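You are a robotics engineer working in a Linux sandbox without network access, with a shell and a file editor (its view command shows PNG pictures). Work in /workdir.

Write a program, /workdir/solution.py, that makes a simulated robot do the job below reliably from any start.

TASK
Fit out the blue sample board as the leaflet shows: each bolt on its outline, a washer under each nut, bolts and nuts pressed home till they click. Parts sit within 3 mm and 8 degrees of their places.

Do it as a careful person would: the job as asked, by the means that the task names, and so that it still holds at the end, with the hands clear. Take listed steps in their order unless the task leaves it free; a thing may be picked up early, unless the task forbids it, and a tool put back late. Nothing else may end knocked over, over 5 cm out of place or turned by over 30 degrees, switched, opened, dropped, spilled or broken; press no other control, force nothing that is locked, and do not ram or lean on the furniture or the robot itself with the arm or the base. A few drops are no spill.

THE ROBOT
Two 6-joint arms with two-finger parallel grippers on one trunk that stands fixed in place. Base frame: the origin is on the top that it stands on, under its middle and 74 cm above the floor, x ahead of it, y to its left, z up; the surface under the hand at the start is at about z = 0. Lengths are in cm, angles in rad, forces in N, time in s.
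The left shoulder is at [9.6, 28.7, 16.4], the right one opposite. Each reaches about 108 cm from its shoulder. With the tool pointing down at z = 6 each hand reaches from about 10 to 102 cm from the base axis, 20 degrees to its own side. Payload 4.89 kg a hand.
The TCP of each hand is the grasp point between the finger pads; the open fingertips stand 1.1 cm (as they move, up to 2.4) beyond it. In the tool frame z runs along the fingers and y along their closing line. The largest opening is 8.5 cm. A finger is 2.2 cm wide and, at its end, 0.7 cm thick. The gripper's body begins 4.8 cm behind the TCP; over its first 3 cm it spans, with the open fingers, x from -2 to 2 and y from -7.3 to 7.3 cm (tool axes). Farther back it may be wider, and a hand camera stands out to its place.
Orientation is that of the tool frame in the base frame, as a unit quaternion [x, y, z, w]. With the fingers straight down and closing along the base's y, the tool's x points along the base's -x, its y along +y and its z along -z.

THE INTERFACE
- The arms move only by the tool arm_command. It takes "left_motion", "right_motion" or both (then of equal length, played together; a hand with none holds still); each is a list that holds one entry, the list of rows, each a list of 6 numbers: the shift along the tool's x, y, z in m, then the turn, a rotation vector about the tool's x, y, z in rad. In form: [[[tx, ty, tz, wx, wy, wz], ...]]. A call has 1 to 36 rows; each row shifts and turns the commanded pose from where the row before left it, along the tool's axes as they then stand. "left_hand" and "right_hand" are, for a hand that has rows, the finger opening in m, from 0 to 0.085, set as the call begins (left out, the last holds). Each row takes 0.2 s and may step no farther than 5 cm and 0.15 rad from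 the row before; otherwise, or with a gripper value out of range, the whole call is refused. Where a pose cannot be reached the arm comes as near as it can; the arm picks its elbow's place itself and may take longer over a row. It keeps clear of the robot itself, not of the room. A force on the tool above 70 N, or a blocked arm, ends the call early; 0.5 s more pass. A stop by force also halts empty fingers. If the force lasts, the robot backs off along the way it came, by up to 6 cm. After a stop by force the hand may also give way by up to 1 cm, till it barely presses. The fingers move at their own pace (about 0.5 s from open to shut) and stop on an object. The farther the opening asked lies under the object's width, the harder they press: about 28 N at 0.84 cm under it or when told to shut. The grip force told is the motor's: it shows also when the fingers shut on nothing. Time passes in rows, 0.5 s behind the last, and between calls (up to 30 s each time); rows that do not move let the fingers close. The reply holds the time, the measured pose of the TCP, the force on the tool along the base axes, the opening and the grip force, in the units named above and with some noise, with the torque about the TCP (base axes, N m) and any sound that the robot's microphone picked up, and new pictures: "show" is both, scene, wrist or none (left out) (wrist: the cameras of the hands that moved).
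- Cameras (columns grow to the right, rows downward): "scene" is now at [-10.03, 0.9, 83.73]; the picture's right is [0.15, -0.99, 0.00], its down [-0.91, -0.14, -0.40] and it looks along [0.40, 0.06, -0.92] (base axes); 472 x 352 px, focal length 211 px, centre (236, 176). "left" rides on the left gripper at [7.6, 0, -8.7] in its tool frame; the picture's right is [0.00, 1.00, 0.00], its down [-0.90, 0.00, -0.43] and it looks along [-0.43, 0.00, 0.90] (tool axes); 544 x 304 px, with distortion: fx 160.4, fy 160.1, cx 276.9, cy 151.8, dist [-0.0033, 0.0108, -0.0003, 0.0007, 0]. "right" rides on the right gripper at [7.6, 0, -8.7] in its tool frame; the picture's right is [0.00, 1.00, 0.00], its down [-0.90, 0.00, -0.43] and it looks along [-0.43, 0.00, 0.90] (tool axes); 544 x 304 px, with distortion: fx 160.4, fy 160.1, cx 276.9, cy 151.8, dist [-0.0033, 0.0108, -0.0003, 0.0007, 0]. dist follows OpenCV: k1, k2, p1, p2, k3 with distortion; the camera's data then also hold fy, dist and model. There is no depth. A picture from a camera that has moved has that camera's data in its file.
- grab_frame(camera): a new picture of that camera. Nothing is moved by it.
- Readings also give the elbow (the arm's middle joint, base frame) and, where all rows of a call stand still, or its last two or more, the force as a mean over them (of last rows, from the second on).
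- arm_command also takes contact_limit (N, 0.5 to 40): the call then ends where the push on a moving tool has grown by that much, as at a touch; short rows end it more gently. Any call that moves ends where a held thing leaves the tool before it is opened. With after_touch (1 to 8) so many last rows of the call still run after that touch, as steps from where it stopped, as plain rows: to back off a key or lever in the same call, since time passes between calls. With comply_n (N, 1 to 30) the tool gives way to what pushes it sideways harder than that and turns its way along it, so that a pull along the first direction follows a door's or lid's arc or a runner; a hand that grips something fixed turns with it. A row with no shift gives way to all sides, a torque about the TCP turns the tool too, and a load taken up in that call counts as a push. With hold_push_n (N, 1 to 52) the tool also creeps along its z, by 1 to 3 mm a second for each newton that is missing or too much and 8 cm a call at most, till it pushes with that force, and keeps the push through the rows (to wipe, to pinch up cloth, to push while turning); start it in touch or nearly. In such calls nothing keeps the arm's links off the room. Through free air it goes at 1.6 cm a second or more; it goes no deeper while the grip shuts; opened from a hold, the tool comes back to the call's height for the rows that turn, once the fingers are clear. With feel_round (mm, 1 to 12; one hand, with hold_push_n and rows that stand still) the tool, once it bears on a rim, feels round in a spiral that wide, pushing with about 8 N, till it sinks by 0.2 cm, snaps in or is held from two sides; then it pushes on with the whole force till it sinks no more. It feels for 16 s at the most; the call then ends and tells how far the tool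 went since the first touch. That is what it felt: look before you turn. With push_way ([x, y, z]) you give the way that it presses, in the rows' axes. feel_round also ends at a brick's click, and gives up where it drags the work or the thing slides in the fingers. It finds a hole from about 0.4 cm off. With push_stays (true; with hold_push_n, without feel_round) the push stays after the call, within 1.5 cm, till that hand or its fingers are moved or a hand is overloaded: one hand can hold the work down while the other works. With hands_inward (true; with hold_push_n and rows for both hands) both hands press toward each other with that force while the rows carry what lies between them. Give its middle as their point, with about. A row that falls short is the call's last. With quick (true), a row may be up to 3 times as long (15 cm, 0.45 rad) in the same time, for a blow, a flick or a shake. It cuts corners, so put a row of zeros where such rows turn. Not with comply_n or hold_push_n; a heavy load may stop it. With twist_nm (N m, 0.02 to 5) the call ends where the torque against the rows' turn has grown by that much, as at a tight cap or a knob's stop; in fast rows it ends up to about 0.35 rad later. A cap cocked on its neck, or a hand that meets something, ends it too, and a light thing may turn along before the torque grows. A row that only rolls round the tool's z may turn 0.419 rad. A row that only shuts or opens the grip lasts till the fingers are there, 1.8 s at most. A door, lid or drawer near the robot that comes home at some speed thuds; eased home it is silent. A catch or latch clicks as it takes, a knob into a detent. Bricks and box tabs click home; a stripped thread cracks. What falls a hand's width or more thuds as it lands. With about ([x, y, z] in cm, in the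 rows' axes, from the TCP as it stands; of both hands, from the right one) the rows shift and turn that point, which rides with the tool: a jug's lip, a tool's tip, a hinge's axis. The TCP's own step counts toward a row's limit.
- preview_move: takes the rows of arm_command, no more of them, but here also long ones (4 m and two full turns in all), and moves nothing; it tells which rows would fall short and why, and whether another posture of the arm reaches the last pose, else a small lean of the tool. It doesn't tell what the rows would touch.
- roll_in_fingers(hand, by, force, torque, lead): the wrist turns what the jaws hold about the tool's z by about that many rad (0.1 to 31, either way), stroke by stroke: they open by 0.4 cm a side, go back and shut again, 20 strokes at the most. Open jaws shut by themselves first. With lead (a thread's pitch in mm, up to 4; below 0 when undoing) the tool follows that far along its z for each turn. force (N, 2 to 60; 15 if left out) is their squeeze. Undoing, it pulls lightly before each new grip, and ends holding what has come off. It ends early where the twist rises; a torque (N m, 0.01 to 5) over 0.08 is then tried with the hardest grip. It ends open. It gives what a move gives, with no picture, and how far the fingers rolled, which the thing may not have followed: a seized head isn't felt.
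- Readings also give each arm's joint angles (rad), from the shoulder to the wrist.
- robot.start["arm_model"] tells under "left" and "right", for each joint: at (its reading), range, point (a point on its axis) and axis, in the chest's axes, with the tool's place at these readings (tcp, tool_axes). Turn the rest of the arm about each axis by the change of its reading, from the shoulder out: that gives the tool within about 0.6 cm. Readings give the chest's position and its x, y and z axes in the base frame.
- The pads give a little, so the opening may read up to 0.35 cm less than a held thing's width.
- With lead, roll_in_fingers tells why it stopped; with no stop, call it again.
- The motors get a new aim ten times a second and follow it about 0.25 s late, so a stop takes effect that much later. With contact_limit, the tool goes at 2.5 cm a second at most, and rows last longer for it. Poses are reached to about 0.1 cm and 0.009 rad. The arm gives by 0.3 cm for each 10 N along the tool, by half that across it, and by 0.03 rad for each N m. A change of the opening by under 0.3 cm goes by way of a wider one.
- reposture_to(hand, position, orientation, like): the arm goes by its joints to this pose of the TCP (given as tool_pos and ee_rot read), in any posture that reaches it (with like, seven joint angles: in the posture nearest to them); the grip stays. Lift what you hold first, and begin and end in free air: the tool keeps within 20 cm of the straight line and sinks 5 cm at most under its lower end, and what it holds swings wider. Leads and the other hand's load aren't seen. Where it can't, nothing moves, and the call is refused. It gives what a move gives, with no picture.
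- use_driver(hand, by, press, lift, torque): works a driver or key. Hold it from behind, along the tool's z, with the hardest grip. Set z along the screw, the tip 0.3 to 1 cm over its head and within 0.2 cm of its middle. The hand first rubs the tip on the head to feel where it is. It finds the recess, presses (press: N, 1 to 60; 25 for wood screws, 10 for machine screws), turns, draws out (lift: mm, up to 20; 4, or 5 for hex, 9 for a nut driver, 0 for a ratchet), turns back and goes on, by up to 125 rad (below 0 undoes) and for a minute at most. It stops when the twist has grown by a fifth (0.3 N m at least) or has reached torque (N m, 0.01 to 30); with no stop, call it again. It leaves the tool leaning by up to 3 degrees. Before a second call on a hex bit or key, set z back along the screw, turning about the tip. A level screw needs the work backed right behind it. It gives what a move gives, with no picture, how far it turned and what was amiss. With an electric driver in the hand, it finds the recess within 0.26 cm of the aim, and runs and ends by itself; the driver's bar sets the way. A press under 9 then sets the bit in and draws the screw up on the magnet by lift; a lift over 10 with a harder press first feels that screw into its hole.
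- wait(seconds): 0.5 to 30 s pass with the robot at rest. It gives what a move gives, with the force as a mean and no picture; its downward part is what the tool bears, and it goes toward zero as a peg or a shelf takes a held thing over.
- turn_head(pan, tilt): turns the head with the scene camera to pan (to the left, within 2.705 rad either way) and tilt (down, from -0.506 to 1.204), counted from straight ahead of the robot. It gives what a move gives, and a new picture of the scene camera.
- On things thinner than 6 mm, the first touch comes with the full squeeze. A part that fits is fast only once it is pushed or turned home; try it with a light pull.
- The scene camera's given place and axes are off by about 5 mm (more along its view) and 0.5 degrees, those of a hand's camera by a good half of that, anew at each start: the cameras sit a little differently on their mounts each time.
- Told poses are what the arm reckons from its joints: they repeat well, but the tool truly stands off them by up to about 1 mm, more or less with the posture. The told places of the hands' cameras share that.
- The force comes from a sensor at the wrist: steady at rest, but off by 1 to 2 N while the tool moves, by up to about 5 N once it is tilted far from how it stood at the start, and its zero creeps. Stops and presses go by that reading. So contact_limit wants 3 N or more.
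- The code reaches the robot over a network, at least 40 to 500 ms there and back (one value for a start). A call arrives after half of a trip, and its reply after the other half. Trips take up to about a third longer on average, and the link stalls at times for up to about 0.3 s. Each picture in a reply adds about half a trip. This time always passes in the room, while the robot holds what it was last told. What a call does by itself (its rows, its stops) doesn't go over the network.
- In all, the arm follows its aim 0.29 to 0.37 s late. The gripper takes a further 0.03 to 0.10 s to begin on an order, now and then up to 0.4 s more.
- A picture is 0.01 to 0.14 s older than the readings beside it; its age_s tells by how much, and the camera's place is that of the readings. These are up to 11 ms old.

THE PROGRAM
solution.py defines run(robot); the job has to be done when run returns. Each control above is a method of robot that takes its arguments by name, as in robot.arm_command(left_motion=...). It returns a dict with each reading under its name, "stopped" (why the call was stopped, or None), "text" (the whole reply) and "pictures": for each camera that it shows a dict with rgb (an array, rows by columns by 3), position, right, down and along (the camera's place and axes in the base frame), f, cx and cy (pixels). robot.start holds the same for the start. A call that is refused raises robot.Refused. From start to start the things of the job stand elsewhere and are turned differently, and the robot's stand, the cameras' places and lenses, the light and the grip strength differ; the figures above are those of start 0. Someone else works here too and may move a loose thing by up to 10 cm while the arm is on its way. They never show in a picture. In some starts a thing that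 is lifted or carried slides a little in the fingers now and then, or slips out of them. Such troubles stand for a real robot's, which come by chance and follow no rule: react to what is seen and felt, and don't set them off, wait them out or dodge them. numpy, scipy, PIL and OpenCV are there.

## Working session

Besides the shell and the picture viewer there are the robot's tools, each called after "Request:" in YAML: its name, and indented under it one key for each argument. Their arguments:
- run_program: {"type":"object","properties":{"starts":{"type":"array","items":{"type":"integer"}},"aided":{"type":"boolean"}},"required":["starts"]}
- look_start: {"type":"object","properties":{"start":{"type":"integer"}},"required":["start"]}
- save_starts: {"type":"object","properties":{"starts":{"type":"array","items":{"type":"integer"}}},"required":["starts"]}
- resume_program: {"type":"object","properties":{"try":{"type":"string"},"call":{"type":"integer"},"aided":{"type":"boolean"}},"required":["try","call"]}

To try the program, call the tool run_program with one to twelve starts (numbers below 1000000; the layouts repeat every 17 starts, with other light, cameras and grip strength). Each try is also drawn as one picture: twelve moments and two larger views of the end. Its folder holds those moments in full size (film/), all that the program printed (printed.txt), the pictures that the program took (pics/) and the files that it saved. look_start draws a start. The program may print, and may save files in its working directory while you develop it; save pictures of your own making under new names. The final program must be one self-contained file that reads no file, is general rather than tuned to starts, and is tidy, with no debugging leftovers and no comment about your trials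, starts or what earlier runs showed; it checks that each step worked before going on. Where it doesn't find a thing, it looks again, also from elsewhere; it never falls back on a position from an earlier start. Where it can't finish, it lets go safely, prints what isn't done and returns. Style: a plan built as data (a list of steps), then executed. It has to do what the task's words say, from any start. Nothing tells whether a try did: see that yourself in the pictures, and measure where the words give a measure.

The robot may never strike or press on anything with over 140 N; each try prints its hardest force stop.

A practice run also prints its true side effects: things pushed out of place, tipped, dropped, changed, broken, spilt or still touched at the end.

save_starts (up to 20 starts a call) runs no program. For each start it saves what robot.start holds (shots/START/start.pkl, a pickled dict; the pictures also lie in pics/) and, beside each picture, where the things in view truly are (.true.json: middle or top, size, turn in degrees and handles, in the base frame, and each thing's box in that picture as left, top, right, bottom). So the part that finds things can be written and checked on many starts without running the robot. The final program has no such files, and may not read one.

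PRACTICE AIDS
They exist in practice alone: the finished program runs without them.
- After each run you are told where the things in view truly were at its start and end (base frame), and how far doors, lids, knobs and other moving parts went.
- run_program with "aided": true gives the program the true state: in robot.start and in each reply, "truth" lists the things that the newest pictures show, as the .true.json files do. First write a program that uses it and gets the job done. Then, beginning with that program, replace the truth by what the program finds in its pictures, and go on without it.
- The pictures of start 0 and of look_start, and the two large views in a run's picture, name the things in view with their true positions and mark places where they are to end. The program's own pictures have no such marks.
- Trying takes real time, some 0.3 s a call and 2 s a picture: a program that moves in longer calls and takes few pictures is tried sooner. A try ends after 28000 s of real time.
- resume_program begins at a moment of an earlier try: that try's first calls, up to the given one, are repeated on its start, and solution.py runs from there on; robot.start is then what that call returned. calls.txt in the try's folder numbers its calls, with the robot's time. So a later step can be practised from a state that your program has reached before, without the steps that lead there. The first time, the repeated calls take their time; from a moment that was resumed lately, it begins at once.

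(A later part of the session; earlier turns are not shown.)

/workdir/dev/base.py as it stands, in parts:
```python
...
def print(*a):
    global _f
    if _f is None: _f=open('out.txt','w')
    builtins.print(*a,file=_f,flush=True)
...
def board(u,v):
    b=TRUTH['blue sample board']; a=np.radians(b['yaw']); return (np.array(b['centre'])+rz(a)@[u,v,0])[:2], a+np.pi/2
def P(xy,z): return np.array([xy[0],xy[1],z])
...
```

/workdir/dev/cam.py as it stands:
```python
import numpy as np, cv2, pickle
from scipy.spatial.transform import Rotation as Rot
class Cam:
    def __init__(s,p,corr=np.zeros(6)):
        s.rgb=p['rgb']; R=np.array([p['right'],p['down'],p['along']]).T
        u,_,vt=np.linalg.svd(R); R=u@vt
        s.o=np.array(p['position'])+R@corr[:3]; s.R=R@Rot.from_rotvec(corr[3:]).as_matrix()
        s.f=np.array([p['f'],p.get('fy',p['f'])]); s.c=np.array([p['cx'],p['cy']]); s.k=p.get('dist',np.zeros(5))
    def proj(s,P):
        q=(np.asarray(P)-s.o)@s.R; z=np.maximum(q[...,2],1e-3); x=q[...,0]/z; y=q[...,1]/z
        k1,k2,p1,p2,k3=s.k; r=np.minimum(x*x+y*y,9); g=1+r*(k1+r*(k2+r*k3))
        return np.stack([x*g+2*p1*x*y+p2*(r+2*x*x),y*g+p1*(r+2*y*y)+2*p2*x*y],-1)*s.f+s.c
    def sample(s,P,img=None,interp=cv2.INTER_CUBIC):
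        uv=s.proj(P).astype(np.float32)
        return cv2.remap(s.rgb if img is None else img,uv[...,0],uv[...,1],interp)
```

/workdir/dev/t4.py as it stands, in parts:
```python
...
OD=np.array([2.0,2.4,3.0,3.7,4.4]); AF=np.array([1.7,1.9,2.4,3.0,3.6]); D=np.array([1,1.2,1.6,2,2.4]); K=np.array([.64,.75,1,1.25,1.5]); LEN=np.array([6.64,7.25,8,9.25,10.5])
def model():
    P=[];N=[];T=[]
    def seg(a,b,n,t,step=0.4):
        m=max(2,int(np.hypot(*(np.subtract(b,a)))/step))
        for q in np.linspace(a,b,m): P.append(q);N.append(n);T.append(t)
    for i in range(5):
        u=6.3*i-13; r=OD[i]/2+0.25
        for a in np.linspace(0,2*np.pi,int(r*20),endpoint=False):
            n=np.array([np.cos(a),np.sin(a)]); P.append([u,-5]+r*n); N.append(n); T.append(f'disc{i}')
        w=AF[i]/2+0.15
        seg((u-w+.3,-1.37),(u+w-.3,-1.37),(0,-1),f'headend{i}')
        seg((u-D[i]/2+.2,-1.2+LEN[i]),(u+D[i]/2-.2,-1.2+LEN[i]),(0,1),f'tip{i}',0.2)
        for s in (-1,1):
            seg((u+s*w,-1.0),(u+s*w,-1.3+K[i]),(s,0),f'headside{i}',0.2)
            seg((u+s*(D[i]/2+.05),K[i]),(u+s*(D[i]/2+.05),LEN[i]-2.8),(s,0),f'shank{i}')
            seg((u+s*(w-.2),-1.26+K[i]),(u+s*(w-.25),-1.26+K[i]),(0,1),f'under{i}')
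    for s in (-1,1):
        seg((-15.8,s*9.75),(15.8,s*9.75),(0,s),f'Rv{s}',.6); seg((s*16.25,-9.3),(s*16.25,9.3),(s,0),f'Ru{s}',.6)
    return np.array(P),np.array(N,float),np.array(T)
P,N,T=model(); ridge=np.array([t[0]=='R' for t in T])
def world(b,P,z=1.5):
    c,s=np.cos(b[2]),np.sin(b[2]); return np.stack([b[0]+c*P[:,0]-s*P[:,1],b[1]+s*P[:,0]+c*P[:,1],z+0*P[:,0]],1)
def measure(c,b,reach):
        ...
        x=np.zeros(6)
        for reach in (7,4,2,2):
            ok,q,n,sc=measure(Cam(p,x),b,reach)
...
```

```bash
cd /workdir/dev && sed -i 's/u=6.3\*i-13; r/u=6.2*i-12.7; r/; s/z=1.5)/z=2.05)/; s/P.append(\[u,-5\]/P.append([u,-5.0]/; s/r=OD\[i\]\/2+0.25/r=OD[i]\/2+0.22/; s/s\*16.25/s*16.28/g; s/s\*9.75/s*9.78/g; s/(m>6)/(m>0.15*r[i,k[jj]-10])/; s/for reach in (7,4,2,2)/for reach in (8,5,3,3)/; s/<0.1\]/<0.15]/' t4.py && python3 t4.py && python3 -c "
import pickle,numpy as np
o=pickle.load(open('poses.pkl','rb')); x=np.array([v[1] for k,v in o.items()]); print(); print(x.mean(0).round(3),x.std(0).round(3))"
```

```text
start18 lc0 404 0.244 [-0.07  0.35  0.29] [-1.7 -3.2 -6.9]
start18 lc1 342 0.199 [-0.13  0.46  0.3 ] [ 5.1 -0.1 -6.8]
start18 lc2 440 0.323 [-0.13  0.41  0.26] [ 2.1  3.3 -4.9]
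start18 lc3 360 0.242 [-0.24  0.45  0.3 ] [-0.2  5.3 -4.3]
start18 rc0 423 0.306 [ 0.21  0.07 -0.18] [ -1.1   0.3 -10.4]
start18 rc1 371 0.213 [ 0.15  0.22 -0.15] [ 0.3  6.4 -8.5]
start18 rc2 442 0.302 [ 0.3   0.17 -0.18] [ 2.9  5.6 -8.7]
start18 rc3 358 0.211 [ 0.33  0.17 -0.18] [  6.9   0.5 -10.3]
start33 lc0 423 0.268 [ 0.38 -0.05 -0.72] [-4.3 -5.9  5.7]
start33 lc1 380 0.182 [ 0.51  0.2  -0.65] [ 4.2 -7.4  5.2]
start33 lc2 439 0.289 [ 0.35  0.18 -0.68] [ 0.7 -2.3  6.8]
start33 lc3 388 0.177 [ 0.13  0.19 -0.69] [1.8 2.8 8.6]
start33 rc0 400 0.272 [-0.37 -0.37 -0.02] [-12.    3.2   5.6]
start33 rc1 364 0.217 [-0.43 -0.18  0.03] [-3.3  8.8  7.1]
start33 rc2 437 0.309 [-0.31 -0.25  0.  ] [-2.6  4.8  5.5]
start33 rc3 358 0.163 [-0.28 -0.17  0.01] [-0.6 -0.2  3.9]
Ru-1 870 -0.034 | Ru1 803 -0.051 | Rv-1 1615 -0.039 | Rv1 1883 0.001 | disc0 1139 [ 0.016 -0.057  0.007] | disc1 1615 [ 0.018 -0.024  0.007] | disc2 2034 [ 0.015 -0.005  0.002] | disc3 2187 [0.017 0.016 0.004] | disc4 1965 [0.022 0.043 0.007] | headend0 155 0.047 | headend1 176 0.04 | headend2 292 0.04 | headend3 353 0.038 | headend4 429 0.033 | headside0 144 -0.041 | headside1 135 -0.018 | headside2 228 -0.017 | headside3 374 -0.022 | headside4 436 -0.03 | shank0 731 -0.02 | shank1 1083 -0.026 | shank2 1211 -0.021 | shank3 1542 -0.021 | shank4 1508 -0.018 | tip0 103 -0.102 | tip1 100 -0.108 | tip2 171 -0.093 | tip3 161 -0.082 | tip4 114 -0.085 | under0 136 -0.077 | under1 94 -0.094 | under2 102 -0.095 | under3 115 -0.065 | under4 119 -0.081 | 
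[-0.032  0.015  0.075  0.     0.002 -0.001] [0.237 0.229 0.304 0.004 0.005 0.006]
```

```bash
cd /workdir/dev && cat > t6.py <<'EOF'
import t4
from t4 import *
names='u0 u1 u2 u3 u4 Ru Rv vdisc rm headend hw tip sw under'.split()
th=np.array([-12.75,-6.53,-.3,5.92,12.15,16.25,9.75,-5,.235,-1.41,.125,-1.29,.03,-1.34])
def model(th):
    U=th[:5]; Ru,Rv,vd,rm,he,hw,tp,sw,un=th[5:]
    P=[];N=[];T=[]
    def seg(a,b,n,t,m):
        for q in np.linspace(a,b,m): P.append(q);N.append(n);T.append(t)
    for i in range(5):
        u=U[i]; r=OD[i]/2+rm
        for a in np.linspace(0,2*np.pi,24+6*i,endpoint=False):
            n=np.array([np.cos(a),np.sin(a)]); P.append([u,vd]+r*n); N.append(n); T.append(f'disc{i}')
        w=AF[i]/2+hw
        seg((u-w+.3,he),(u+w-.3,he),(0,-1),f'headend{i}',4+i)
        seg((u-D[i]/2+.2,tp+LEN[i]),(u+D[i]/2-.2,tp+LEN[i]),(0,1),f'tip{i}',3+i)
        for s in (-1,1):
            seg((u+s*w,-1.15),(u+s*w,-1.55+K[i]),(s,0),f'headside{i}',2+i)
            seg((u+s*(D[i]/2+sw),K[i]),(u+s*(D[i]/2+sw),LEN[i]-3),(s,0),f'shank{i}',8+i)
            seg((u+s*(w-.2),un+K[i]),(u+s*(w-.25),un+K[i]),(0,1),f'under{i}',1)
    for s in (-1,1):
        seg((-15.8,s*Rv),(15.8,s*Rv),(0,s),'Rv',50); seg((s*Ru,-9.3),(s*Ru,9.3),(s,0),'Ru',30)
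    return np.array(P),np.array(N,float),np.array(T)
out=pickle.load(open('poses.pkl','rb')); V=[]
for run in sorted(glob.glob('../runs/005*/log.pkl')):
    for tag,d in pickle.load(open(run,'rb')):
        if tag[1]=='c' and 'start23' not in run: V.append([d['pictures']['left' if tag[0]=='l' else 'right'],*out[run,tag]])
for it in range(3):
    t4.P,t4.N,t4.T=model(th); P=t4.P; t4.ridge=np.array([t[0]=='R' for t in t4.T]); dP=[model(th+1e-3*e)[0] for e in np.eye(len(th))]
    H=0;g=0;med=[]
    for v in V:
        p,b,x=v; ok,q,n,sc=measure(Cam(p,x),b,2)
        f=lambda x,P=P:((Cam(p,x).proj(world(b,P[ok]))-q[ok])*n[ok]).sum(1)
        v[2]=x=least_squares(f,x,loss='cauchy',f_scale=.3).x; r=f(x); w=1/np.sqrt(1+(r/.3)**2); med.append(np.median(abs(r)))
        J=np.array([(f(x+1e-4*e)-r)/1e-4 for e in np.eye(6)]).T*w[:,None]; A=np.array([(f(x,Q)-r)/1e-3 for Q in dP]).T*w[:,None]
        A-=J@np.linalg.lstsq(J,A,rcond=None)[0]; H=H+A.T@A; g=g+A.T@(r*w)
    H[5,5]+=1e12; th=th-np.linalg.solve(H,g); X=np.array([v[2] for v in V])
    print(np.mean(med).round(3),dict(zip(names,th.round(3).tolist())),X.mean(0).round(3))
print(X.reshape(-1,4,6).std(1).mean(0))
EOF
python3 t6.py
```

```text
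0.125 {'u0': -12.758, 'u1': -6.524, 'u2': -0.292, 'u3': 5.932, 'u4': 12.162, 'Ru': 16.25, 'Rv': 9.755, 'vdisc': -5.022, 'rm': 0.235, 'headend': -1.438, 'hw': 0.133, 'tip': -1.32, 'sw': 0.032, 'under': -1.363} [-0.022 -0.017  0.045 -0.002  0.001 -0.   ]
0.108 {'u0': -12.76, 'u1': -6.523, 'u2': -0.291, 'u3': 5.935, 'u4': 12.164, 'Ru': 16.25, 'Rv': 9.755, 'vdisc': -5.026, 'rm': 0.235, 'headend': -1.444, 'hw': 0.135, 'tip': -1.329, 'sw': 0.032, 'under': -1.368} [-0.019 -0.021  0.036 -0.002  0.001 -0.   ]
0.107 {'u0': -12.76, 'u1': -6.522, 'u2': -0.291, 'u3': 5.936, 'u4': 12.165, 'Ru': 16.25, 'Rv': 9.756, 'vdisc': -5.027, 'rm': 0.235, 'headend': -1.446, 'hw': 0.136, 'tip': -1.331, 'sw': 0.032, 'under': -1.37} [-0.018 -0.022  0.034 -0.002  0.001 -0.   ]
[0.05111887 0.04526268 0.02266276 0.00135745 0.00132906 0.00067094]
```

```bash
cd /workdir/dev && cat > crop.py <<'EOF'
import sys,pickle,cv2,numpy as np
run,tags,out=sys.argv[1:4]; tags=tags.split(','); w,h,cy,sc,cols=[float(x) for x in (sys.argv[4] if len(sys.argv)>4 else '130,130,160,2.5,4').split(',')]
L=pickle.load(open(f'{run}/log.pkl','rb')); ims=[]
for tag,d in L:
    if tag in tags:
        for c,p in d['pictures'].items():
            if c=='scene': continue
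            im=cv2.getRectSubPix(p['rgb'],(int(w),int(h)),(277.5,cy+.5))[::-1,::-1,::-1]
            im=cv2.resize(im,None,fx=sc,fy=sc,interpolation=cv2.INTER_CUBIC); cv2.putText(im,tag,(5,15),0,0.5,(0,255,255),1); ims.append(im)
cols=int(cols)
while len(ims)%cols: ims.append(ims[0]*0)
cv2.imwrite(out,np.vstack([np.hstack(ims[i:i+cols]) for i in range(0,len(ims),cols)]))
EOF
python3 crop.py ../runs/006_start3 pre3,grip3,over3,done3,pre0,grip0,over0,done0,wpre0,wgrip0,wover0,wdone0,wover4,npre0,ngrip0,nover0,ndone0,npre4,nover4,ndone4 ../v/a.png 120,120,150,2.6,5
```

```text
(no output)
```

View /workdir/v/a.png

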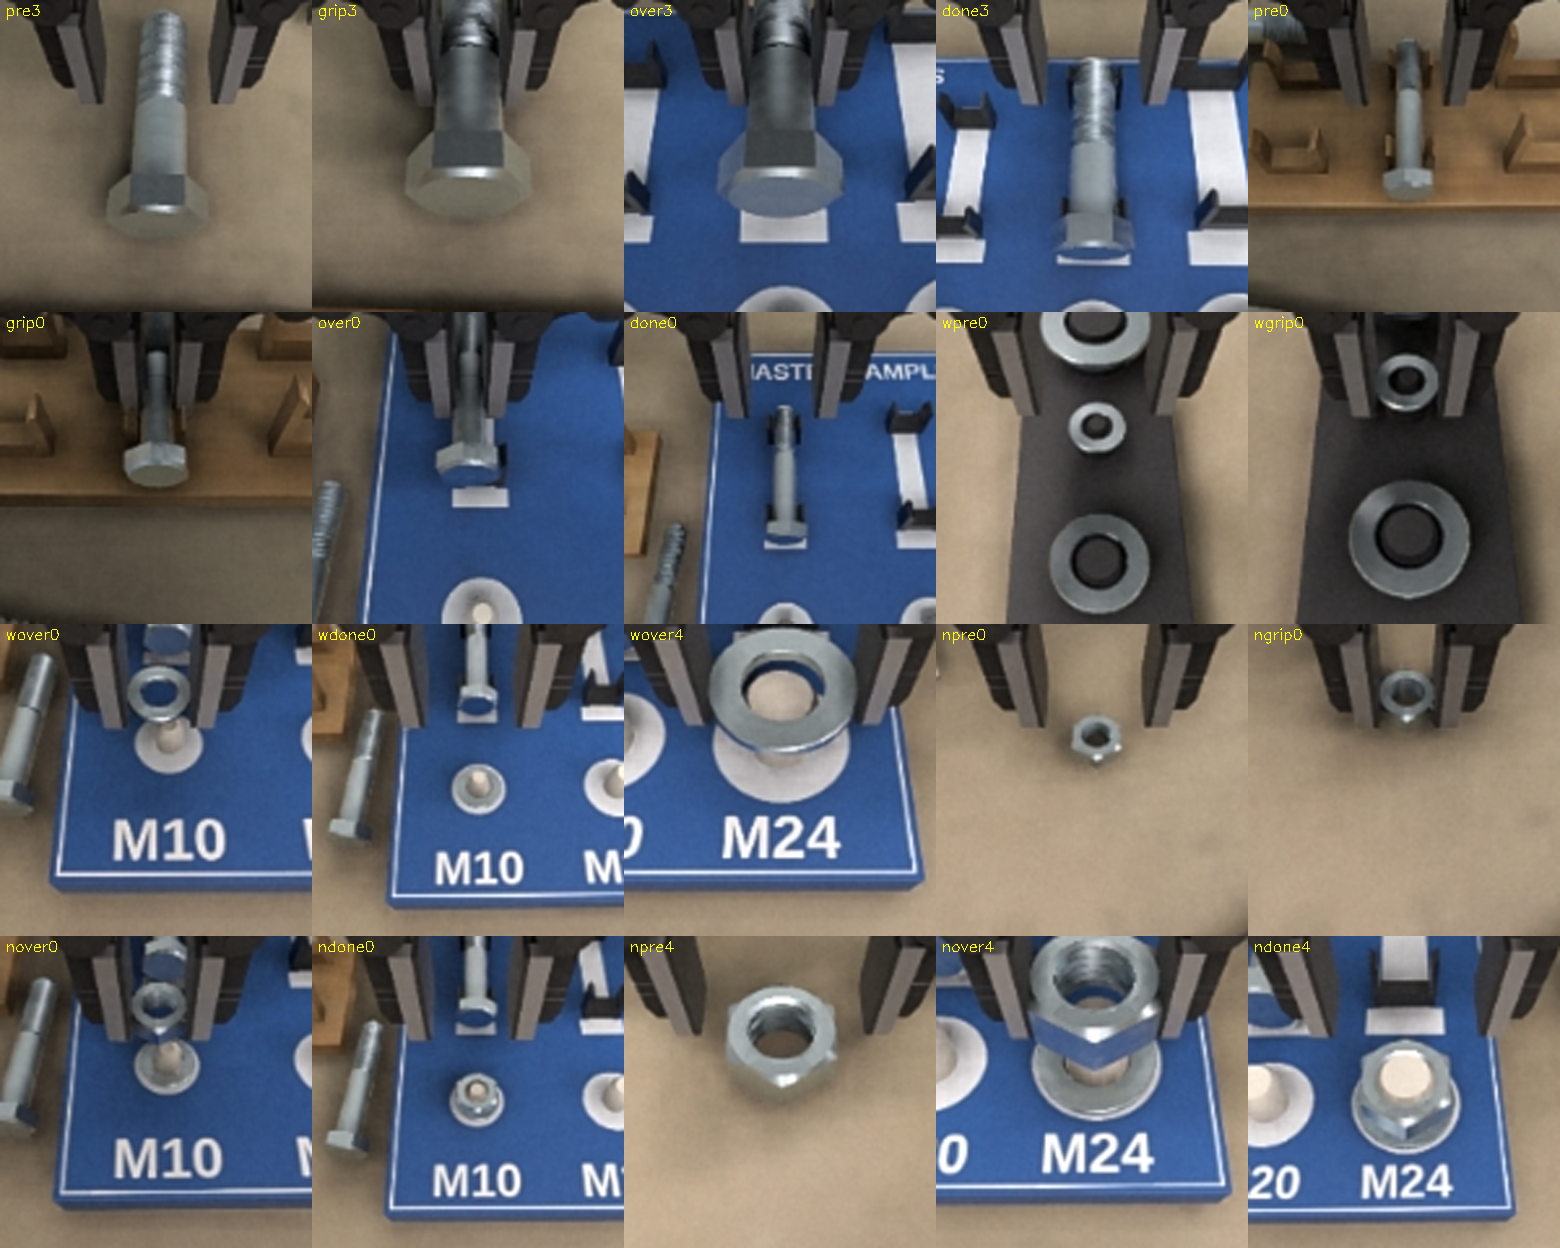

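```bash
cd /workdir/dev && cat > t7.py <<'EOF'
from cam import *
import glob
ims=[]
for s,tags in [(18,('ls2','rs3')),(21,('ls0','rs1')),(23,('ls0','rs2')),(33,('ls2','rs3'))]:
    L=dict(pickle.load(open(f'../runs/005_start{s}/log.pkl','rb')))
    row=[]
    for t in tags:
        p=L[t]['pictures']['left' if t[0]=='l' else 'right']; im=cv2.GaussianBlur(p['rgb'].astype(np.float32),(0,0),0.7)+8
        c=np.log(im[...,2]/im[...,0]); lum=im.mean(2)
        m=(lum>np.percentile(lum,40)); h,e=np.histogram(c[m],np.arange(-.8,0.1,.02)); ref=e[np.convolve(h,[1,2,3,2,1],'same').argmax()]+.01
        row+=[cv2.applyColorMap(np.clip((c-ref+.1)/.7*255,0,255).astype(np.uint8),cv2.COLORMAP_JET)[::-1,::-1]]
        if t==tags[0]: row=[p['rgb'][::-1,::-1,::-1]]+row
    ims.append(np.hstack(row))
cv2.imwrite('../v/a.png',np.vstack(ims))
for run in sorted(glob.glob('../runs/005*/log.pkl'))[:8:2]:
    o=[]
    for t,d in pickle.load(open(run,'rb')):
        p=list(d['pictures'].values())[0]; im=cv2.GaussianBlur(p['rgb'].astype(np.float32),(0,0),0.7)+8
        c=np.log(im[...,2]/im[...,0]); lum=im.mean(2)
        m=(lum>np.percentile(lum,40)); h,e=np.histogram(c[m],np.arange(-.8,0.1,.02)); ref=e[np.convolve(h,[1,2,3,2,1],'same').argmax()]+.01
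        o.append(f"{ref:.2f}/{np.median(lum[abs(c-ref)<.04]):.0f}")
    print(' '.join(o))
print([(t,d['time'],[x['centre'] for x in d['truth'] if x['name'][:4]=='blue']) for t,d in pickle.load(open('../runs/005_start23/log.pkl','rb'))][:7])
EOF
python3 t7.py
```

```text
-0.05/214 -0.27/127 -0.27/159 -0.25/151 -0.25/155 -0.25/145 -0.23/154 -0.25/148 -0.23/169 -0.21/149 -0.21/156 -0.21/150 -0.21/134 -0.21/132 -0.19/161 -0.21/150 -0.19/177
-0.03/154 -0.23/212 -0.23/211 -0.09/254 -0.23/199 -0.23/211 -0.23/191 -0.23/227 -0.01/261 -0.17/147 -0.17/141 -0.17/144 -0.17/137 -0.17/143 -0.17/149 -0.17/136 -0.17/149
-0.07/176 -0.29/120 -0.27/147 -0.27/142 -0.27/133 -0.27/141 -0.25/151 -0.27/132 -0.27/137 -0.35/156 -0.33/165 -0.35/149 -0.35/129 -0.35/117 -0.35/154 -0.35/137 -0.33/156
0.05/166 -0.29/127 -0.29/132 -0.29/131 -0.27/148 -0.27/149 -0.27/158 -0.27/153 -0.27/173 -0.19/147 -0.19/154 -0.19/127 -0.21/122 -0.19/132 -0.19/141 -0.19/150 -0.17/163
[('parked', 17.9, [[38.6, 13.6, 2.7]]), ('ls0', 25.5, [[38.6, 13.6, 2.7]]), ('ls1', 28.2, [[38.6, 13.6, 2.7]]), ('ls2', 30.8, [[38.6, 13.6, 2.7]]), ('ls3', 37.6, [[38.6, 13.6, 2.7]]), ('lc0', 41.1, [[31.2, 11.4, 2.7]]), ('lc1', 45.4, [[31.2, 11.4, 2.7]])]
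```

View /workdir/v/a.png

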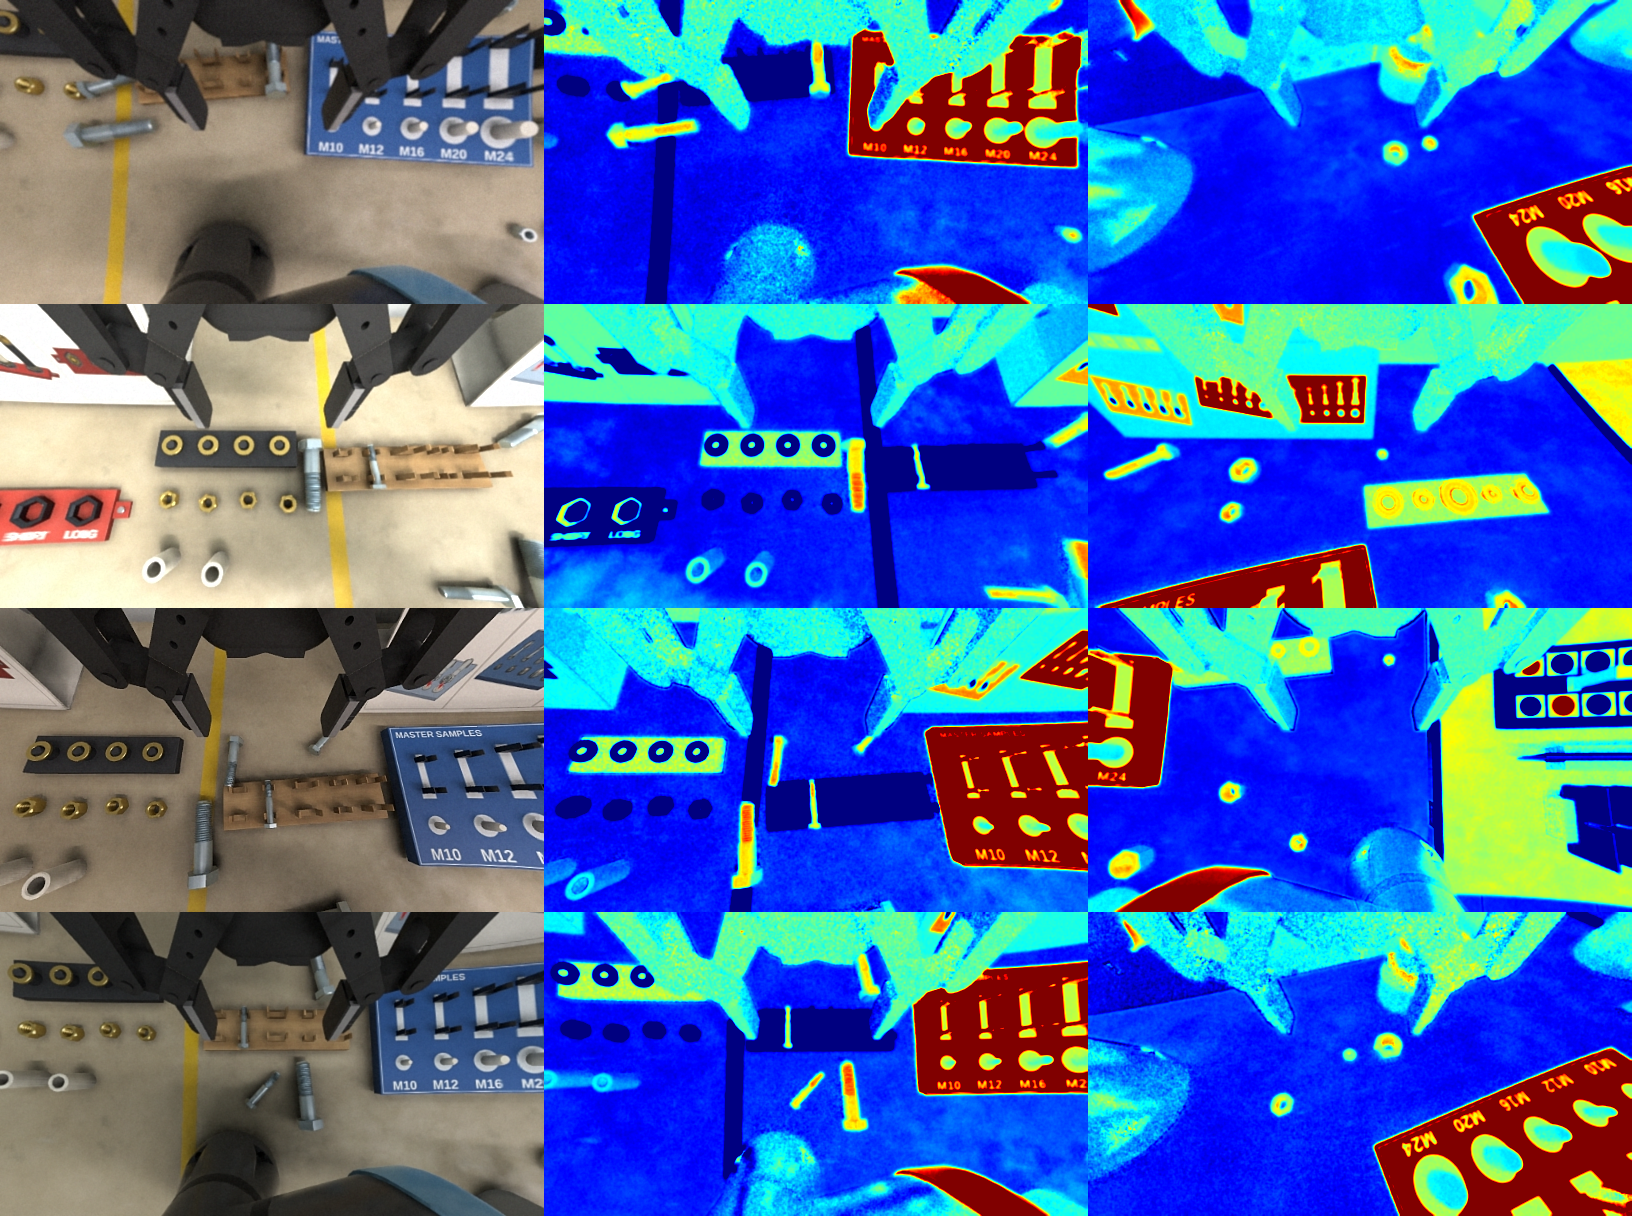

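```bash
mkdir -p /workdir/src && cd /workdir/src && cat > a_head.py <<'EOF'
"""Fit out the blue sample board: five bolts, then five washers, then five nuts.

Lengths are in cm, angles in rad and forces in N. A frame is a pair (position, rotation matrix).
The pose of a loose part is (x, y, z, yaw, pitch), that of the board (x, y, z, yaw).
"""
from collections import namedtuple
from functools import lru_cache
from itertools import product

import cv2
import numpy as np
from scipy.optimize import least_squares
from scipy.spatial.transform import Rotation

# ---------------------------------------------------------------- the kit

Size = namedtuple("Size", "name thread flats head length washer washer_high nut_high")
SIZES = (
    Size("M10", 1.0, 1.7, 0.64, 6.64, 2.0, 0.20, 0.8),
    Size("M12", 1.2, 1.9, 0.75, 7.25, 2.4, 0.25, 1.0),
    Size("M16", 1.6, 2.4, 1.00, 8.00, 3.0, 0.30, 1.3),
    Size("M20", 2.0, 3.0, 1.25, 9.25, 3.7, 0.30, 1.6),
    Size("M24", 2.4, 3.6, 1.50, 10.5, 4.4, 0.40, 1.9),
)

# The board's x runs from M10 to M24, its y from the pegs to the tips of the bolts.
BOARD_HALF = np.array([16.5, 10.0])
BOARD_TOP = 2.07
BORDER_LINE = (16.17, 9.71)
COLUMN_X = (-12.69, -6.49, -0.29, 5.91, 12.11)
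PEG_Y = -5.0
HEAD_Y = -1.4
LEAFLET_HALF_WIDTH, LEAFLET_DEPTH, LEAFLET_HEIGHT = 21.0, 19.0, 26.5


class Part(namedtuple("Part", "kind column")):
    """A bolt (x toward its tip), a washer or a nut (x toward a corner), with the origin in its middle."""

    def __str__(self):
        return f"{self.size.name} {self.kind}"

    @property
    def size(self):
        return SIZES[self.column]

    @property
    def width(self):
        """What the fingers span when they hold it."""
        return {"bolt": self.size.thread, "washer": self.size.washer, "nut": self.size.flats}[self.kind]

    @property
    def height(self):
        return {"bolt": self.size.thread, "washer": self.size.washer_high, "nut": self.size.nut_high}[self.kind]

    @property
    def lying_z(self):
        """Height of its middle over the surface that it lies on."""
        return 0.27 * self.size.flats + 0.23 * self.size.thread if self.kind == "bolt" else self.height / 2

    @property
    def seat(self):
        """Its place, in the board's axes from the middle of the board's face."""
        size, x = self.size, COLUMN_X[self.column]
        if self.kind == "bolt":
            return np.array([x, HEAD_Y + size.length / 2, size.flats / np.sqrt(3) + 0.22])
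        return np.array([x, PEG_Y, self.height / 2 + (size.washer_high if self.kind == "nut" else 0.0)])


# ---------------------------------------------------------------- geometry

UP = np.array([0.0, 0.0, 1.0])
FINGERS_DOWN = np.diag([-1.0, 1.0, -1.0])


def wrap(angle, period=2 * np.pi):
    return (angle + period / 2) % period - period / 2


def norm(vectors):
    return np.linalg.norm(vectors, axis=-1)


def rotation(vector):
    return Rotation.from_rotvec(vector).as_matrix()


def turned(yaw, pitch=0.0):
    """Rotation matrices for a pitch about y followed by a yaw about z."""
    yaw, pitch = np.broadcast_arrays(yaw, pitch)
    c, s, cp, sp = np.cos(yaw), np.sin(yaw), np.cos(pitch), np.sin(pitch)
    entries = [c * cp, -s, c * sp, s * cp, c, s * sp, -sp, 0 * c, cp]
    return np.stack(entries, -1).reshape(yaw.shape + (3, 3))


def pointing_down(yaw, lean=0.0, roll=0.0):
    """Tool axes with the fingers down and the hand camera looking toward yaw."""
    return turned(yaw) @ FINGERS_DOWN @ rotation([roll, lean, 0.0])


def at_height(point, z):
    return np.array([point[0], point[1], z])


def raised(frame, by):
    return frame[0] + by * UP, frame[1]


def from_board(board, points):
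    return board[:3] + np.asarray(points) @ turned(board[3]).T


def to_board(board, points):
    return (np.asarray(points) - board[:3]) @ turned(board[3])


def grid(*axes):
    return np.stack(np.meshgrid(*axes, indexing="ij"), -1).reshape(-1, len(axes)).astype(float)


def circle(count):
    angles = np.arange(count) * 2 * np.pi / count
    return np.stack([np.cos(angles), np.sin(angles), 0 * angles], -1)


def segment_distance(points, a, b):
    a, b = np.asarray(a, float), np.asarray(b, float)
    along = np.clip((points - a) @ (b - a) / max((b - a) @ (b - a), 1e-9), 0, 1)
    return norm(points - a - along[..., None] * (b - a))


def climb(score, start, spread, rounds=9, count=120):
    """Maximise a vectorised score by sampling ever closer round the best samples."""
    random = np.random.default_rng(0)
    best, spread = np.array(start, float), np.array(spread, float)
    for _ in range(rounds):
        steps = random.normal(size=(count // 2, len(best))) * spread
        samples = np.vstack([best, best + steps, best - steps])
        best = samples[np.argsort(-score(samples))[:5]].mean(0)
        spread *= 0.7
    return best


def fingertip(opening):
    """How far the fingertips stand beyond the TCP: they swing on links as the gripper closes."""
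    link = 5.7
    return 2.4 - 0.92 * (link - np.sqrt(link ** 2 - (opening / 2 - 0.5) ** 2))


def hand_pieces(opening):
    """The corners of the convex pieces of the gripper, in the tool frame."""
    y, z = opening / 2, fingertip(opening)
    outlines = (
        (1.1, [(y, z), (y + 0.7, z), (y + 1.4, z - 1.9), (y + 1.4, z - 3.8), (y, z - 3.8)]),
        (1.5, [(y, z - 3.8), (y + 1.6, z - 3.6), (y + 3.2, z - 4.8), (y + 3.2, z - 5.8), (y, z - 5.8)]),
        (2.0, [(y + 0.1, z - 4.2), (y + 1.5, z - 4.2), (y + 3.1, z - 5.3), (6.9, -9.0), (0.6, -8.0)]),
    )
    return [np.array([(x, side * b, c) for x in (-half, half) for b, c in outline])
            for side in (-1, 1) for half, outline in outlines] + [
        np.vstack([circle(12) * (3.3, 3.6, 0) - 6.7 * UP, circle(12) * (3.9, 4.3, 0) - 9.0 * UP])]


EOF
cat > b_view.py <<'EOF'
# ---------------------------------------------------------------- pictures

CAMERA_IN_TOOL = np.array([7.62, 0.0, -8.68])


def ramp(value, low, high):
    return np.clip((value - low) / (high - low), 0, 1)


def sample(image, pixels):
    """Bilinear samples of an image; zero outside it."""
    flat = pixels.reshape(-1, 2).astype(np.float32)
    padded = np.zeros((len(flat) // 512 + 1, 512, 2), np.float32)
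    padded.reshape(-1, 2)[:len(flat)] = flat
    values = cv2.remap(image, padded, None, cv2.INTER_LINEAR)
    return values.reshape(-1, *image.shape[2:])[:len(flat)].reshape(pixels.shape[:-1] + image.shape[2:])


class View:
    """A picture with its camera's place. Its layers are tint (log of blue over red) and shade (log of
    brightness), both counted from the table's own, greenness, and whether the hand leaves the pixel free."""

    def __init__(self, picture, tool=None, opening=None, mount=np.zeros(6)):
        self.rgb = cv2.GaussianBlur(np.asarray(picture["rgb"], np.float32), (0, 0), 0.6)
        self.focal = np.array([picture["f"], picture.get("fy", picture["f"])])
        self.centre = np.array([picture["cx"], picture["cy"]])
        self.distortion = picture.get("dist", np.zeros(5))
        told = np.array([picture["right"], picture["down"], picture["along"]]).T
        self.told_axes = Rotation.from_matrix(told).as_matrix()
        self.told_origin = np.array(picture["position"]) if tool is None else tool[0] + tool[1] @ CAMERA_IN_TOOL
        self.tool = tool
        self.set_mount(mount)
        self.layers = self._layers(self._free_pixels(opening, 3 if mount.any() else 13))

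    def set_mount(self, mount):
        """Correct the camera's told place by a shift and a turn in its own axes."""
        self.origin = self.told_origin + self.told_axes @ mount[:3]
        self.axes = self.told_axes @ rotation(mount[3:])

    def project(self, points):
        local = (np.asarray(points) - self.origin) @ self.axes
        depth = np.maximum(local[..., 2], 0.2)
        x, y = local[..., 0] / depth, local[..., 1] / depth
        k1, k2, p1, p2, k3 = self.distortion
        xc, yc = np.clip(x, -2.5, 2.5), np.clip(y, -2.5, 2.5)
        r2 = xc * xc + yc * yc
        gain = 1 + r2 * (k1 + r2 * (k2 + r2 * k3))
        return self.centre + self.focal * np.stack([x * gain + 2 * p1 * xc * yc + p2 * (r2 + 2 * xc * xc),
                                                    y * gain + 2 * p2 * xc * yc + p1 * (r2 + 2 * yc * yc)], -1)

    def read(self, points):
        """Tint, shade, greenness and visibility at these places."""
        tint, shade, green, free = np.moveaxis(sample(self.layers, self.project(points)), -1, 0)
        return tint, shade, green, free > 0.99

    def detail(self, points):
        """Weight of this view for these places: grows with the pixels it has for a level square cm."""
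        offset = self.origin - points
        return (offset[..., 2] / norm(offset) ** 3 * 400) ** 2

    def shows_table(self, points):
        tint, shade, _, seen = self.read(points)
        return seen & (np.abs(tint) < 0.12) & (shade > -0.9)

    def _free_pixels(self, opening, margin):
        free = np.ones(self.rgb.shape[:2], np.uint8)
        if self.tool is not None:
            for piece in hand_pieces(opening):
                pixels = self.project(self.tool[0] + piece @ self.tool[1].T)
                cv2.fillConvexPoly(free, cv2.convexHull(np.round(pixels).astype(np.int32)), 0)
        return cv2.erode(free, np.ones((margin, margin), np.uint8))

    def _layers(self, free):
        red, green, blue = np.log(np.moveaxis(self.rgb, -1, 0) + 8)
        layers = np.dstack([blue - red, np.log(self.rgb.mean(-1) + 8), green - (red + blue) / 2, free])
        layers = layers.astype(np.float32)
        pixels = self.project(grid(np.arange(-4, 56, 0.7), np.arange(-46, 70, 0.7), [0]))
        top = sample(layers, pixels)
        usable = (top[:, 3] > 0.99) & (top[:, 0] > -0.6) & (top[:, 0] < -0.04)
        unclipped = usable & (sample(self.rgb, pixels)[:, 0] < 245)
        top = top[unclipped if unclipped.sum() > 100 else usable]
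        if len(top):
            counts, edges = np.histogram(top[:, 0], np.arange(-0.62, 0, 0.02))
            commonest = edges[np.convolve(counts, [1, 2, 3, 2, 1], "same").argmax()] + 0.01
            layers[..., :3] -= np.median(top[np.abs(top[:, 0] - commonest) < 0.06, :3], 0)
        return layers


EOF
cat > c_board.py <<'EOF'
# ---------------------------------------------------------------- finding the board

def printed_white(points):
    """Whether the board's face is white at these places: the discs and the outlines of the bolts."""
    white = np.zeros(points.shape[:-1], bool)
    for size, column in zip(SIZES, COLUMN_X):
        x, y = np.abs(points[..., 0] - column), points[..., 1] - HEAD_Y
        white |= np.hypot(x, points[..., 1] - PEG_Y) < size.washer / 2 + 0.23
        white |= (y > 0) & (y < size.length) & (x < np.where(y < size.head, size.flats / 2 + 0.13, size.thread / 2))
    return white


@lru_cache(None)
def printed_edges():
    """Points on the edges of the print, their normals toward the blue, and which lie on the border line."""
    points, normals = [], []

    def add(a, b, normal, step):
        for point in np.linspace(a, b, max(2, int(norm(np.subtract(b, a)) / step))):
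            points.append([*point, 0.0])
            normals.append([*normal, 0.0])

    for size, x in zip(SIZES, COLUMN_X):
        rim = circle(int(size.washer * 12))
        points.extend((x, PEG_Y, 0) + rim * (size.washer / 2 + 0.227))
        normals.extend(rim)
        head, shank = size.flats / 2 + 0.13, size.thread / 2 + 0.028
        add((x - head + 0.3, HEAD_Y - 0.04), (x + head - 0.3, HEAD_Y - 0.04), (0, -1), 0.35)
        for side in (-1, 1):
            add((x + side * head, HEAD_Y + 0.2), (x + side * head, HEAD_Y + size.head - 0.2), (side, 0), 0.25)
            add((x + side * shank, size.head), (x + side * shank, size.length - 3), (side, 0), 0.4)
    first_of_line, (x, y) = len(points), BORDER_LINE
    for side in (-1, 1):
        add((0.5 - x, side * y), (x - 0.5, side * y), (0, -side), 0.5)
        add((side * x, 0.5 - y), (side * x, y - 0.5), (-side, 0), 0.5)
    return np.array(points), np.array(normals), np.arange(len(points)) >= first_of_line


def match_print(view, board, reach):
    """Find the print's edges within reach pixels of where they are expected."""
    points, normals, on_line = printed_edges()
    pixels = view.project(from_board(board, points))
    along = view.project(from_board(board, points + 0.05 * np.cross(UP, normals))) - pixels
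    outward = view.project(from_board(board, points + 0.05 * normals)) - pixels
    across = along[:, ::-1] * (1, -1) / (norm(along)[:, None] + 1e-9)
    scale = (across * outward).sum(1) / 0.05
    across *= np.sign(scale)[:, None]
    offsets = np.arange(-reach - 2.5, reach + 2.51, 0.25)
    line = pixels[:, None] + across[:, None] * offsets[:, None]
    red, layers = sample(view.rgb, line)[..., 0], sample(view.layers, line)
    k = np.arange(10, len(offsets) - 10)
    response = np.where(on_line[:, None], red[:, k] - (red[:, k - 5] + red[:, k + 5]) / 2,
                        red[:, k - 3] - red[:, k + 3])
    plausible = (layers[:, k + 10, 0] > 0.7) & (response > 0.15 * red[:, k + 10])
    plausible &= on_line[:, None] | (red[:, k - 6] > 1.8 * red[:, k + 10])
    rows = np.arange(len(points))
    best = np.clip((response * plausible).argmax(1), 2, len(k) - 3)
    before, peak, after = (response[rows, best + step] for step in (-2, 0, 2))
    found = plausible[rows, best] & (peak >= np.maximum(before, after)) & (layers[..., 3].min(1) > 0.99)
    found &= np.abs(scale) > np.where(on_line, 5.5, 3.5)
    shift = offsets[k[best]] + 0.25 * (before - after) / np.minimum(before - 2 * peak + after, -1e-3)
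    return points[found], (pixels + across * shift[:, None])[found], across[found]


def print_errors(view, board, match):
    points, pixels, across = match
    return ((view.project(from_board(board, points)) - pixels) * across).sum(1)


def track_board(view, board):
    """The board's exact pose from a hand camera, starting at a near guess; None if it isn't there."""
    for reach in (7, 4, 2, 2):
        match = match_print(view, board, reach)
        if len(match[0]) < 50:
            return None
        board = least_squares(lambda pose: np.append(print_errors(view, pose, match), 2 * (pose[2] - BOARD_TOP)),
                              board, loss="cauchy", f_scale=reach / 5).x
    agreeing = np.abs(print_errors(view, board, match)) < 0.8
    face = grid(np.arange(-15.5, 16), np.arange(-7.5, 8), [0])
    tint, _, _, seen = view.read(from_board(board, face[~printed_white(face)]))
    trace('      board', np.round(board, 3), agreeing.sum(), round(agreeing.mean(), 2), round((tint[seen] > 0.7).mean(), 2))  #dev
    return board if agreeing.sum() > 60 and agreeing.mean() > 0.6 and (tint[seen] > 0.7).mean() > 0.55 else None


def spot_board(view):
    """The board's rough pose, from the pattern of blue and white in any picture; None if it shows none."""
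    step = 0.5
    xs, ys, span = np.arange(-12, 78, step), np.arange(-62, 62, step), np.arange(-21, 21.1, step)
    tint, _, _, seen = view.read(grid(xs, ys, [BOARD_TOP]))
    blue = ((2 * ramp(tint, 0.55, 0.95) - 1) * seen).reshape(len(xs), len(ys)).astype(np.float32)
    best, pose = 0.2, None
    for yaw in np.radians(np.arange(0, 360, 2.5)):
        local = grid(span, span, [0]) @ turned(yaw)
        outside = (np.abs(local[:, :2]) - BOARD_HALF).max(1)
        pattern = np.where(outside < 0, np.where(printed_white(local), -2.0, 1.0), -1.0 * (outside < 1.5))
        pattern = (pattern / np.abs(pattern).sum()).reshape(len(span), -1).astype(np.float32)
        _, score, _, (j, i) = cv2.minMaxLoc(cv2.matchTemplate(blue, pattern, cv2.TM_CCORR))
        if score > best:
            best, pose = score, np.array([xs[i] - span[0], ys[j] - span[0], BOARD_TOP, yaw])
    trace('      spot', round(best, 2), pose)  #dev
    return pose


def calibrate(views):
    """The camera's error on its mount and the board's pose, from views of the board with the hand turned
    different ways; None if they don't agree on one board."""
    guess = spot_board(views[-1])
    if guess is None:
        return None

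    def board_of(state):
        for view in views:
            view.set_mount(state[:6])
        return np.insert(state[6:], 2, BOARD_TOP)

    def errors(state):
        board = board_of(state)
        return [print_errors(view, board, match) for view, match in zip(views, matches)]

    state, stiffness = np.concatenate([np.zeros(6), guess[[0, 1, 3]]]), np.repeat([1.0, 50.0], 3)
    for reach in (10, 7, 4, 2, 2):
        matches = [match_print(view, board_of(state), reach) for view in views]
        if min(len(match[0]) for match in matches) < 60:
            return None
        state = least_squares(lambda s: np.concatenate(errors(s) + [s[:6] * stiffness]), state,
                              loss="cauchy", f_scale=reach / 5, x_scale="jac").x
    trace('      calib', np.round(state, 4), [(len(e), round(np.median(np.abs(e)), 2)) for e in errors(state)])  #dev
    if max(np.median(np.abs(error)) for error in errors(state)) > 0.5:
        return None
    return state[:6], board_of(state)


EOF
cat > ../dev/load.py <<'EOF'
import glob,pickle,sys,time
def trace(*a):
    if VERBOSE: print(*a)
VERBOSE=True
for f in sorted(glob.glob('/workdir/src/[a-y]_*.py')): exec(compile(open(f).read(),f,'exec'))
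np.set_printoptions(suppress=True,linewidth=200,precision=3,legacy='1.25')
NAMES=['ten','twelve','sixteen','twenty','twenty-four']
def mkview(d,h=None,mount=np.zeros(6)):
    if h is None: h=[k for k in d['pictures'] if k!='scene'][0]
    if h=='scene': return View(d['pictures'][h])
    return View(d['pictures'][h],(np.array(d[h+'_tool_pos']),Rotation.from_quat(d[h+'_ee_rot']).as_matrix()),d[h+'_opening'],mount)
def tname(p): return f'size {NAMES[p.column]} {p.kind}'
EOF
cd ../dev; cat > t8.py <<'EOF'
exec(open('load.py').read())
M={}
for run in sorted(glob.glob('../runs/005*/log.pkl')):
    L=dict(pickle.load(open(run,'rb'))); tb=pickle.load(open(run.replace('log','truth'),'rb'))['blue sample board']; print(run,tb['centre'],np.radians(tb['yaw'])%(2*np.pi))
    t=time.time(); spot_board(mkview(L['parked'],'scene'))
    for h in 'lr':
        M[run,h]=calibrate([mkview(L[f'{h}c{k}']) for k in (0,1,3,2)])
pickle.dump(M,open('mounts.pkl','wb')); print(time.time()-t)
L=dict(pickle.load(open('../runs/006_start3/log.pkl','rb')))
m=calibrate([mkview(L[k]) for k in ('wdone0','wdone4','ndone0')])[0]
ims=[]
for v in [mkview(L[k],None,m) for k in ('ngrip0','wpre4','npre0')]+[mkview(dict(pickle.load(open(run,'rb')))['rs1'],None,M[run,'r'][0])]:
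    im=(255*(v.rgb/255)**.6).astype(np.uint8)[...,::-1].copy(); f=v.layers[...,3].astype(np.uint8); im[f!=cv2.erode(f,None)]=(0,0,255); ims.append(im[100:][::-1,::-1])
cv2.imwrite('../v/a.png',np.vstack([np.hstack(ims[:2]),np.hstack(ims[2:])]))
EOF
python3 t8.py | grep -v "spot 0.[4-9]"
```

```text
../runs/005_start18/log.pkl [33.5, 12.7, 2.7] 4.6600291028248595
      calib [ 2.522  0.787  0.506  0.    -0.163  0.336 33.455 12.628  4.282] [(354, 0.13), (327, 0.18), (349, 0.15), (444, 0.15)]
      calib [ 0.34   0.097 -0.106 -0.    -0.002  0.001 33.512 12.571  4.648] [(364, 0.17), (353, 0.12), (334, 0.11), (441, 0.15)]
../runs/005_start19/log.pkl [20.8, 3.8, 2.7] 1.6406094968746698
      calib [ 0.008 -0.333  0.179  0.    -0.001 -0.002 20.815  3.73   1.63 ] [(382, 0.14), (376, 0.15), (363, 0.14), (441, 0.13)]
      calib [-0.321 -0.194  0.14  -0.001 -0.001  0.    20.831  3.73   1.636] [(381, 0.12), (359, 0.11), (380, 0.13), (436, 0.1)]
../runs/005_start21/log.pkl [22.4, -10.8, 2.7] 4.886921905584122
      calib [  0.088  -0.143   0.104  -0.002   0.003  -0.002  22.432 -10.754   4.89 ] [(338, 0.25), (344, 0.24), (339, 0.21), (429, 0.29)]
      calib [  0.224   0.059  -0.024  -0.006  -0.001   0.003  22.416 -10.791   4.888] [(365, 0.14), (349, 0.11), (356, 0.1), (433, 0.09)]
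../runs/005_start22/log.pkl [25.1, 2.5, 2.7] 6.213372137099813
      calib [ 0.039  0.111  0.048  0.     0.003  0.001 25.101  2.453  6.214] [(363, 0.11), (364, 0.13), (429, 0.11), (338, 0.15)]
      calib [-0.025  0.171 -0.105 -0.008  0.002 -0.005 25.053  2.479  6.215] [(348, 0.11), (437, 0.12), (376, 0.09), (344, 0.17)]
../runs/005_start23/log.pkl [31.2, 11.4, 2.7] 4.6600291028248595
      calib [-0.01   0.155 -0.069 -0.003 -0.003 -0.002 31.17  11.356  4.652] [(249, 0.14), (307, 0.16), (290, 0.17), (374, 0.18)]
      calib [ 0.061 -0.131  0.454  0.002 -0.001  0.005 31.203 11.474  4.649] [(237, 0.16), (284, 0.21), (305, 0.15), (372, 0.22)]
../runs/005_start28/log.pkl [21.2, 2.7, 2.7] 1.413716694115407
      calib [-0.039 -0.042  0.164  0.001 -0.003  0.002 21.174  2.662  1.417] [(372, 0.11), (366, 0.11), (366, 0.13), (402, 0.12)]
      calib [ 3.366  0.947  1.144 -0.    -0.229  0.487 21.505  4.131  0.88 ] [(385, 0.15), (352, 0.15), (374, 0.13), (422, 0.16)]
../runs/005_start32/log.pkl [33.5, 13.0, 2.7] 4.71238898038469
      calib [-0.028 -0.268  0.056  0.     0.005 -0.002 33.491 12.998  4.716] [(348, 0.13), (350, 0.09), (359, 0.11), (427, 0.11)]
      calib [-0.143 -0.223  0.495 -0.001  0.004 -0.001 33.458 12.982  4.712] [(367, 0.14), (351, 0.1), (350, 0.1), (426, 0.13)]
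../runs/005_start33/log.pkl [30.1, 2.1, 2.7] 4.729842272904633
      calib [ 0.348  0.095 -0.652 -0.001 -0.003  0.005 30.097  2.047  4.731] [(365, 0.1), (368, 0.1), (377, 0.14), (435, 0.1)]
      calib [-0.388 -0.285  0.065 -0.006  0.006  0.001 30.148  2.082  4.735] [(367, 0.19), (350, 0.11), (350, 0.12), (425, 0.1)]
0.7804386615753174
      calib [-0.31  10.275  5.298 -0.001  0.001  0.003 44.988  2.905  4.717] [(338, 0.15), (349, 0.18), (337, 0.15)]
```

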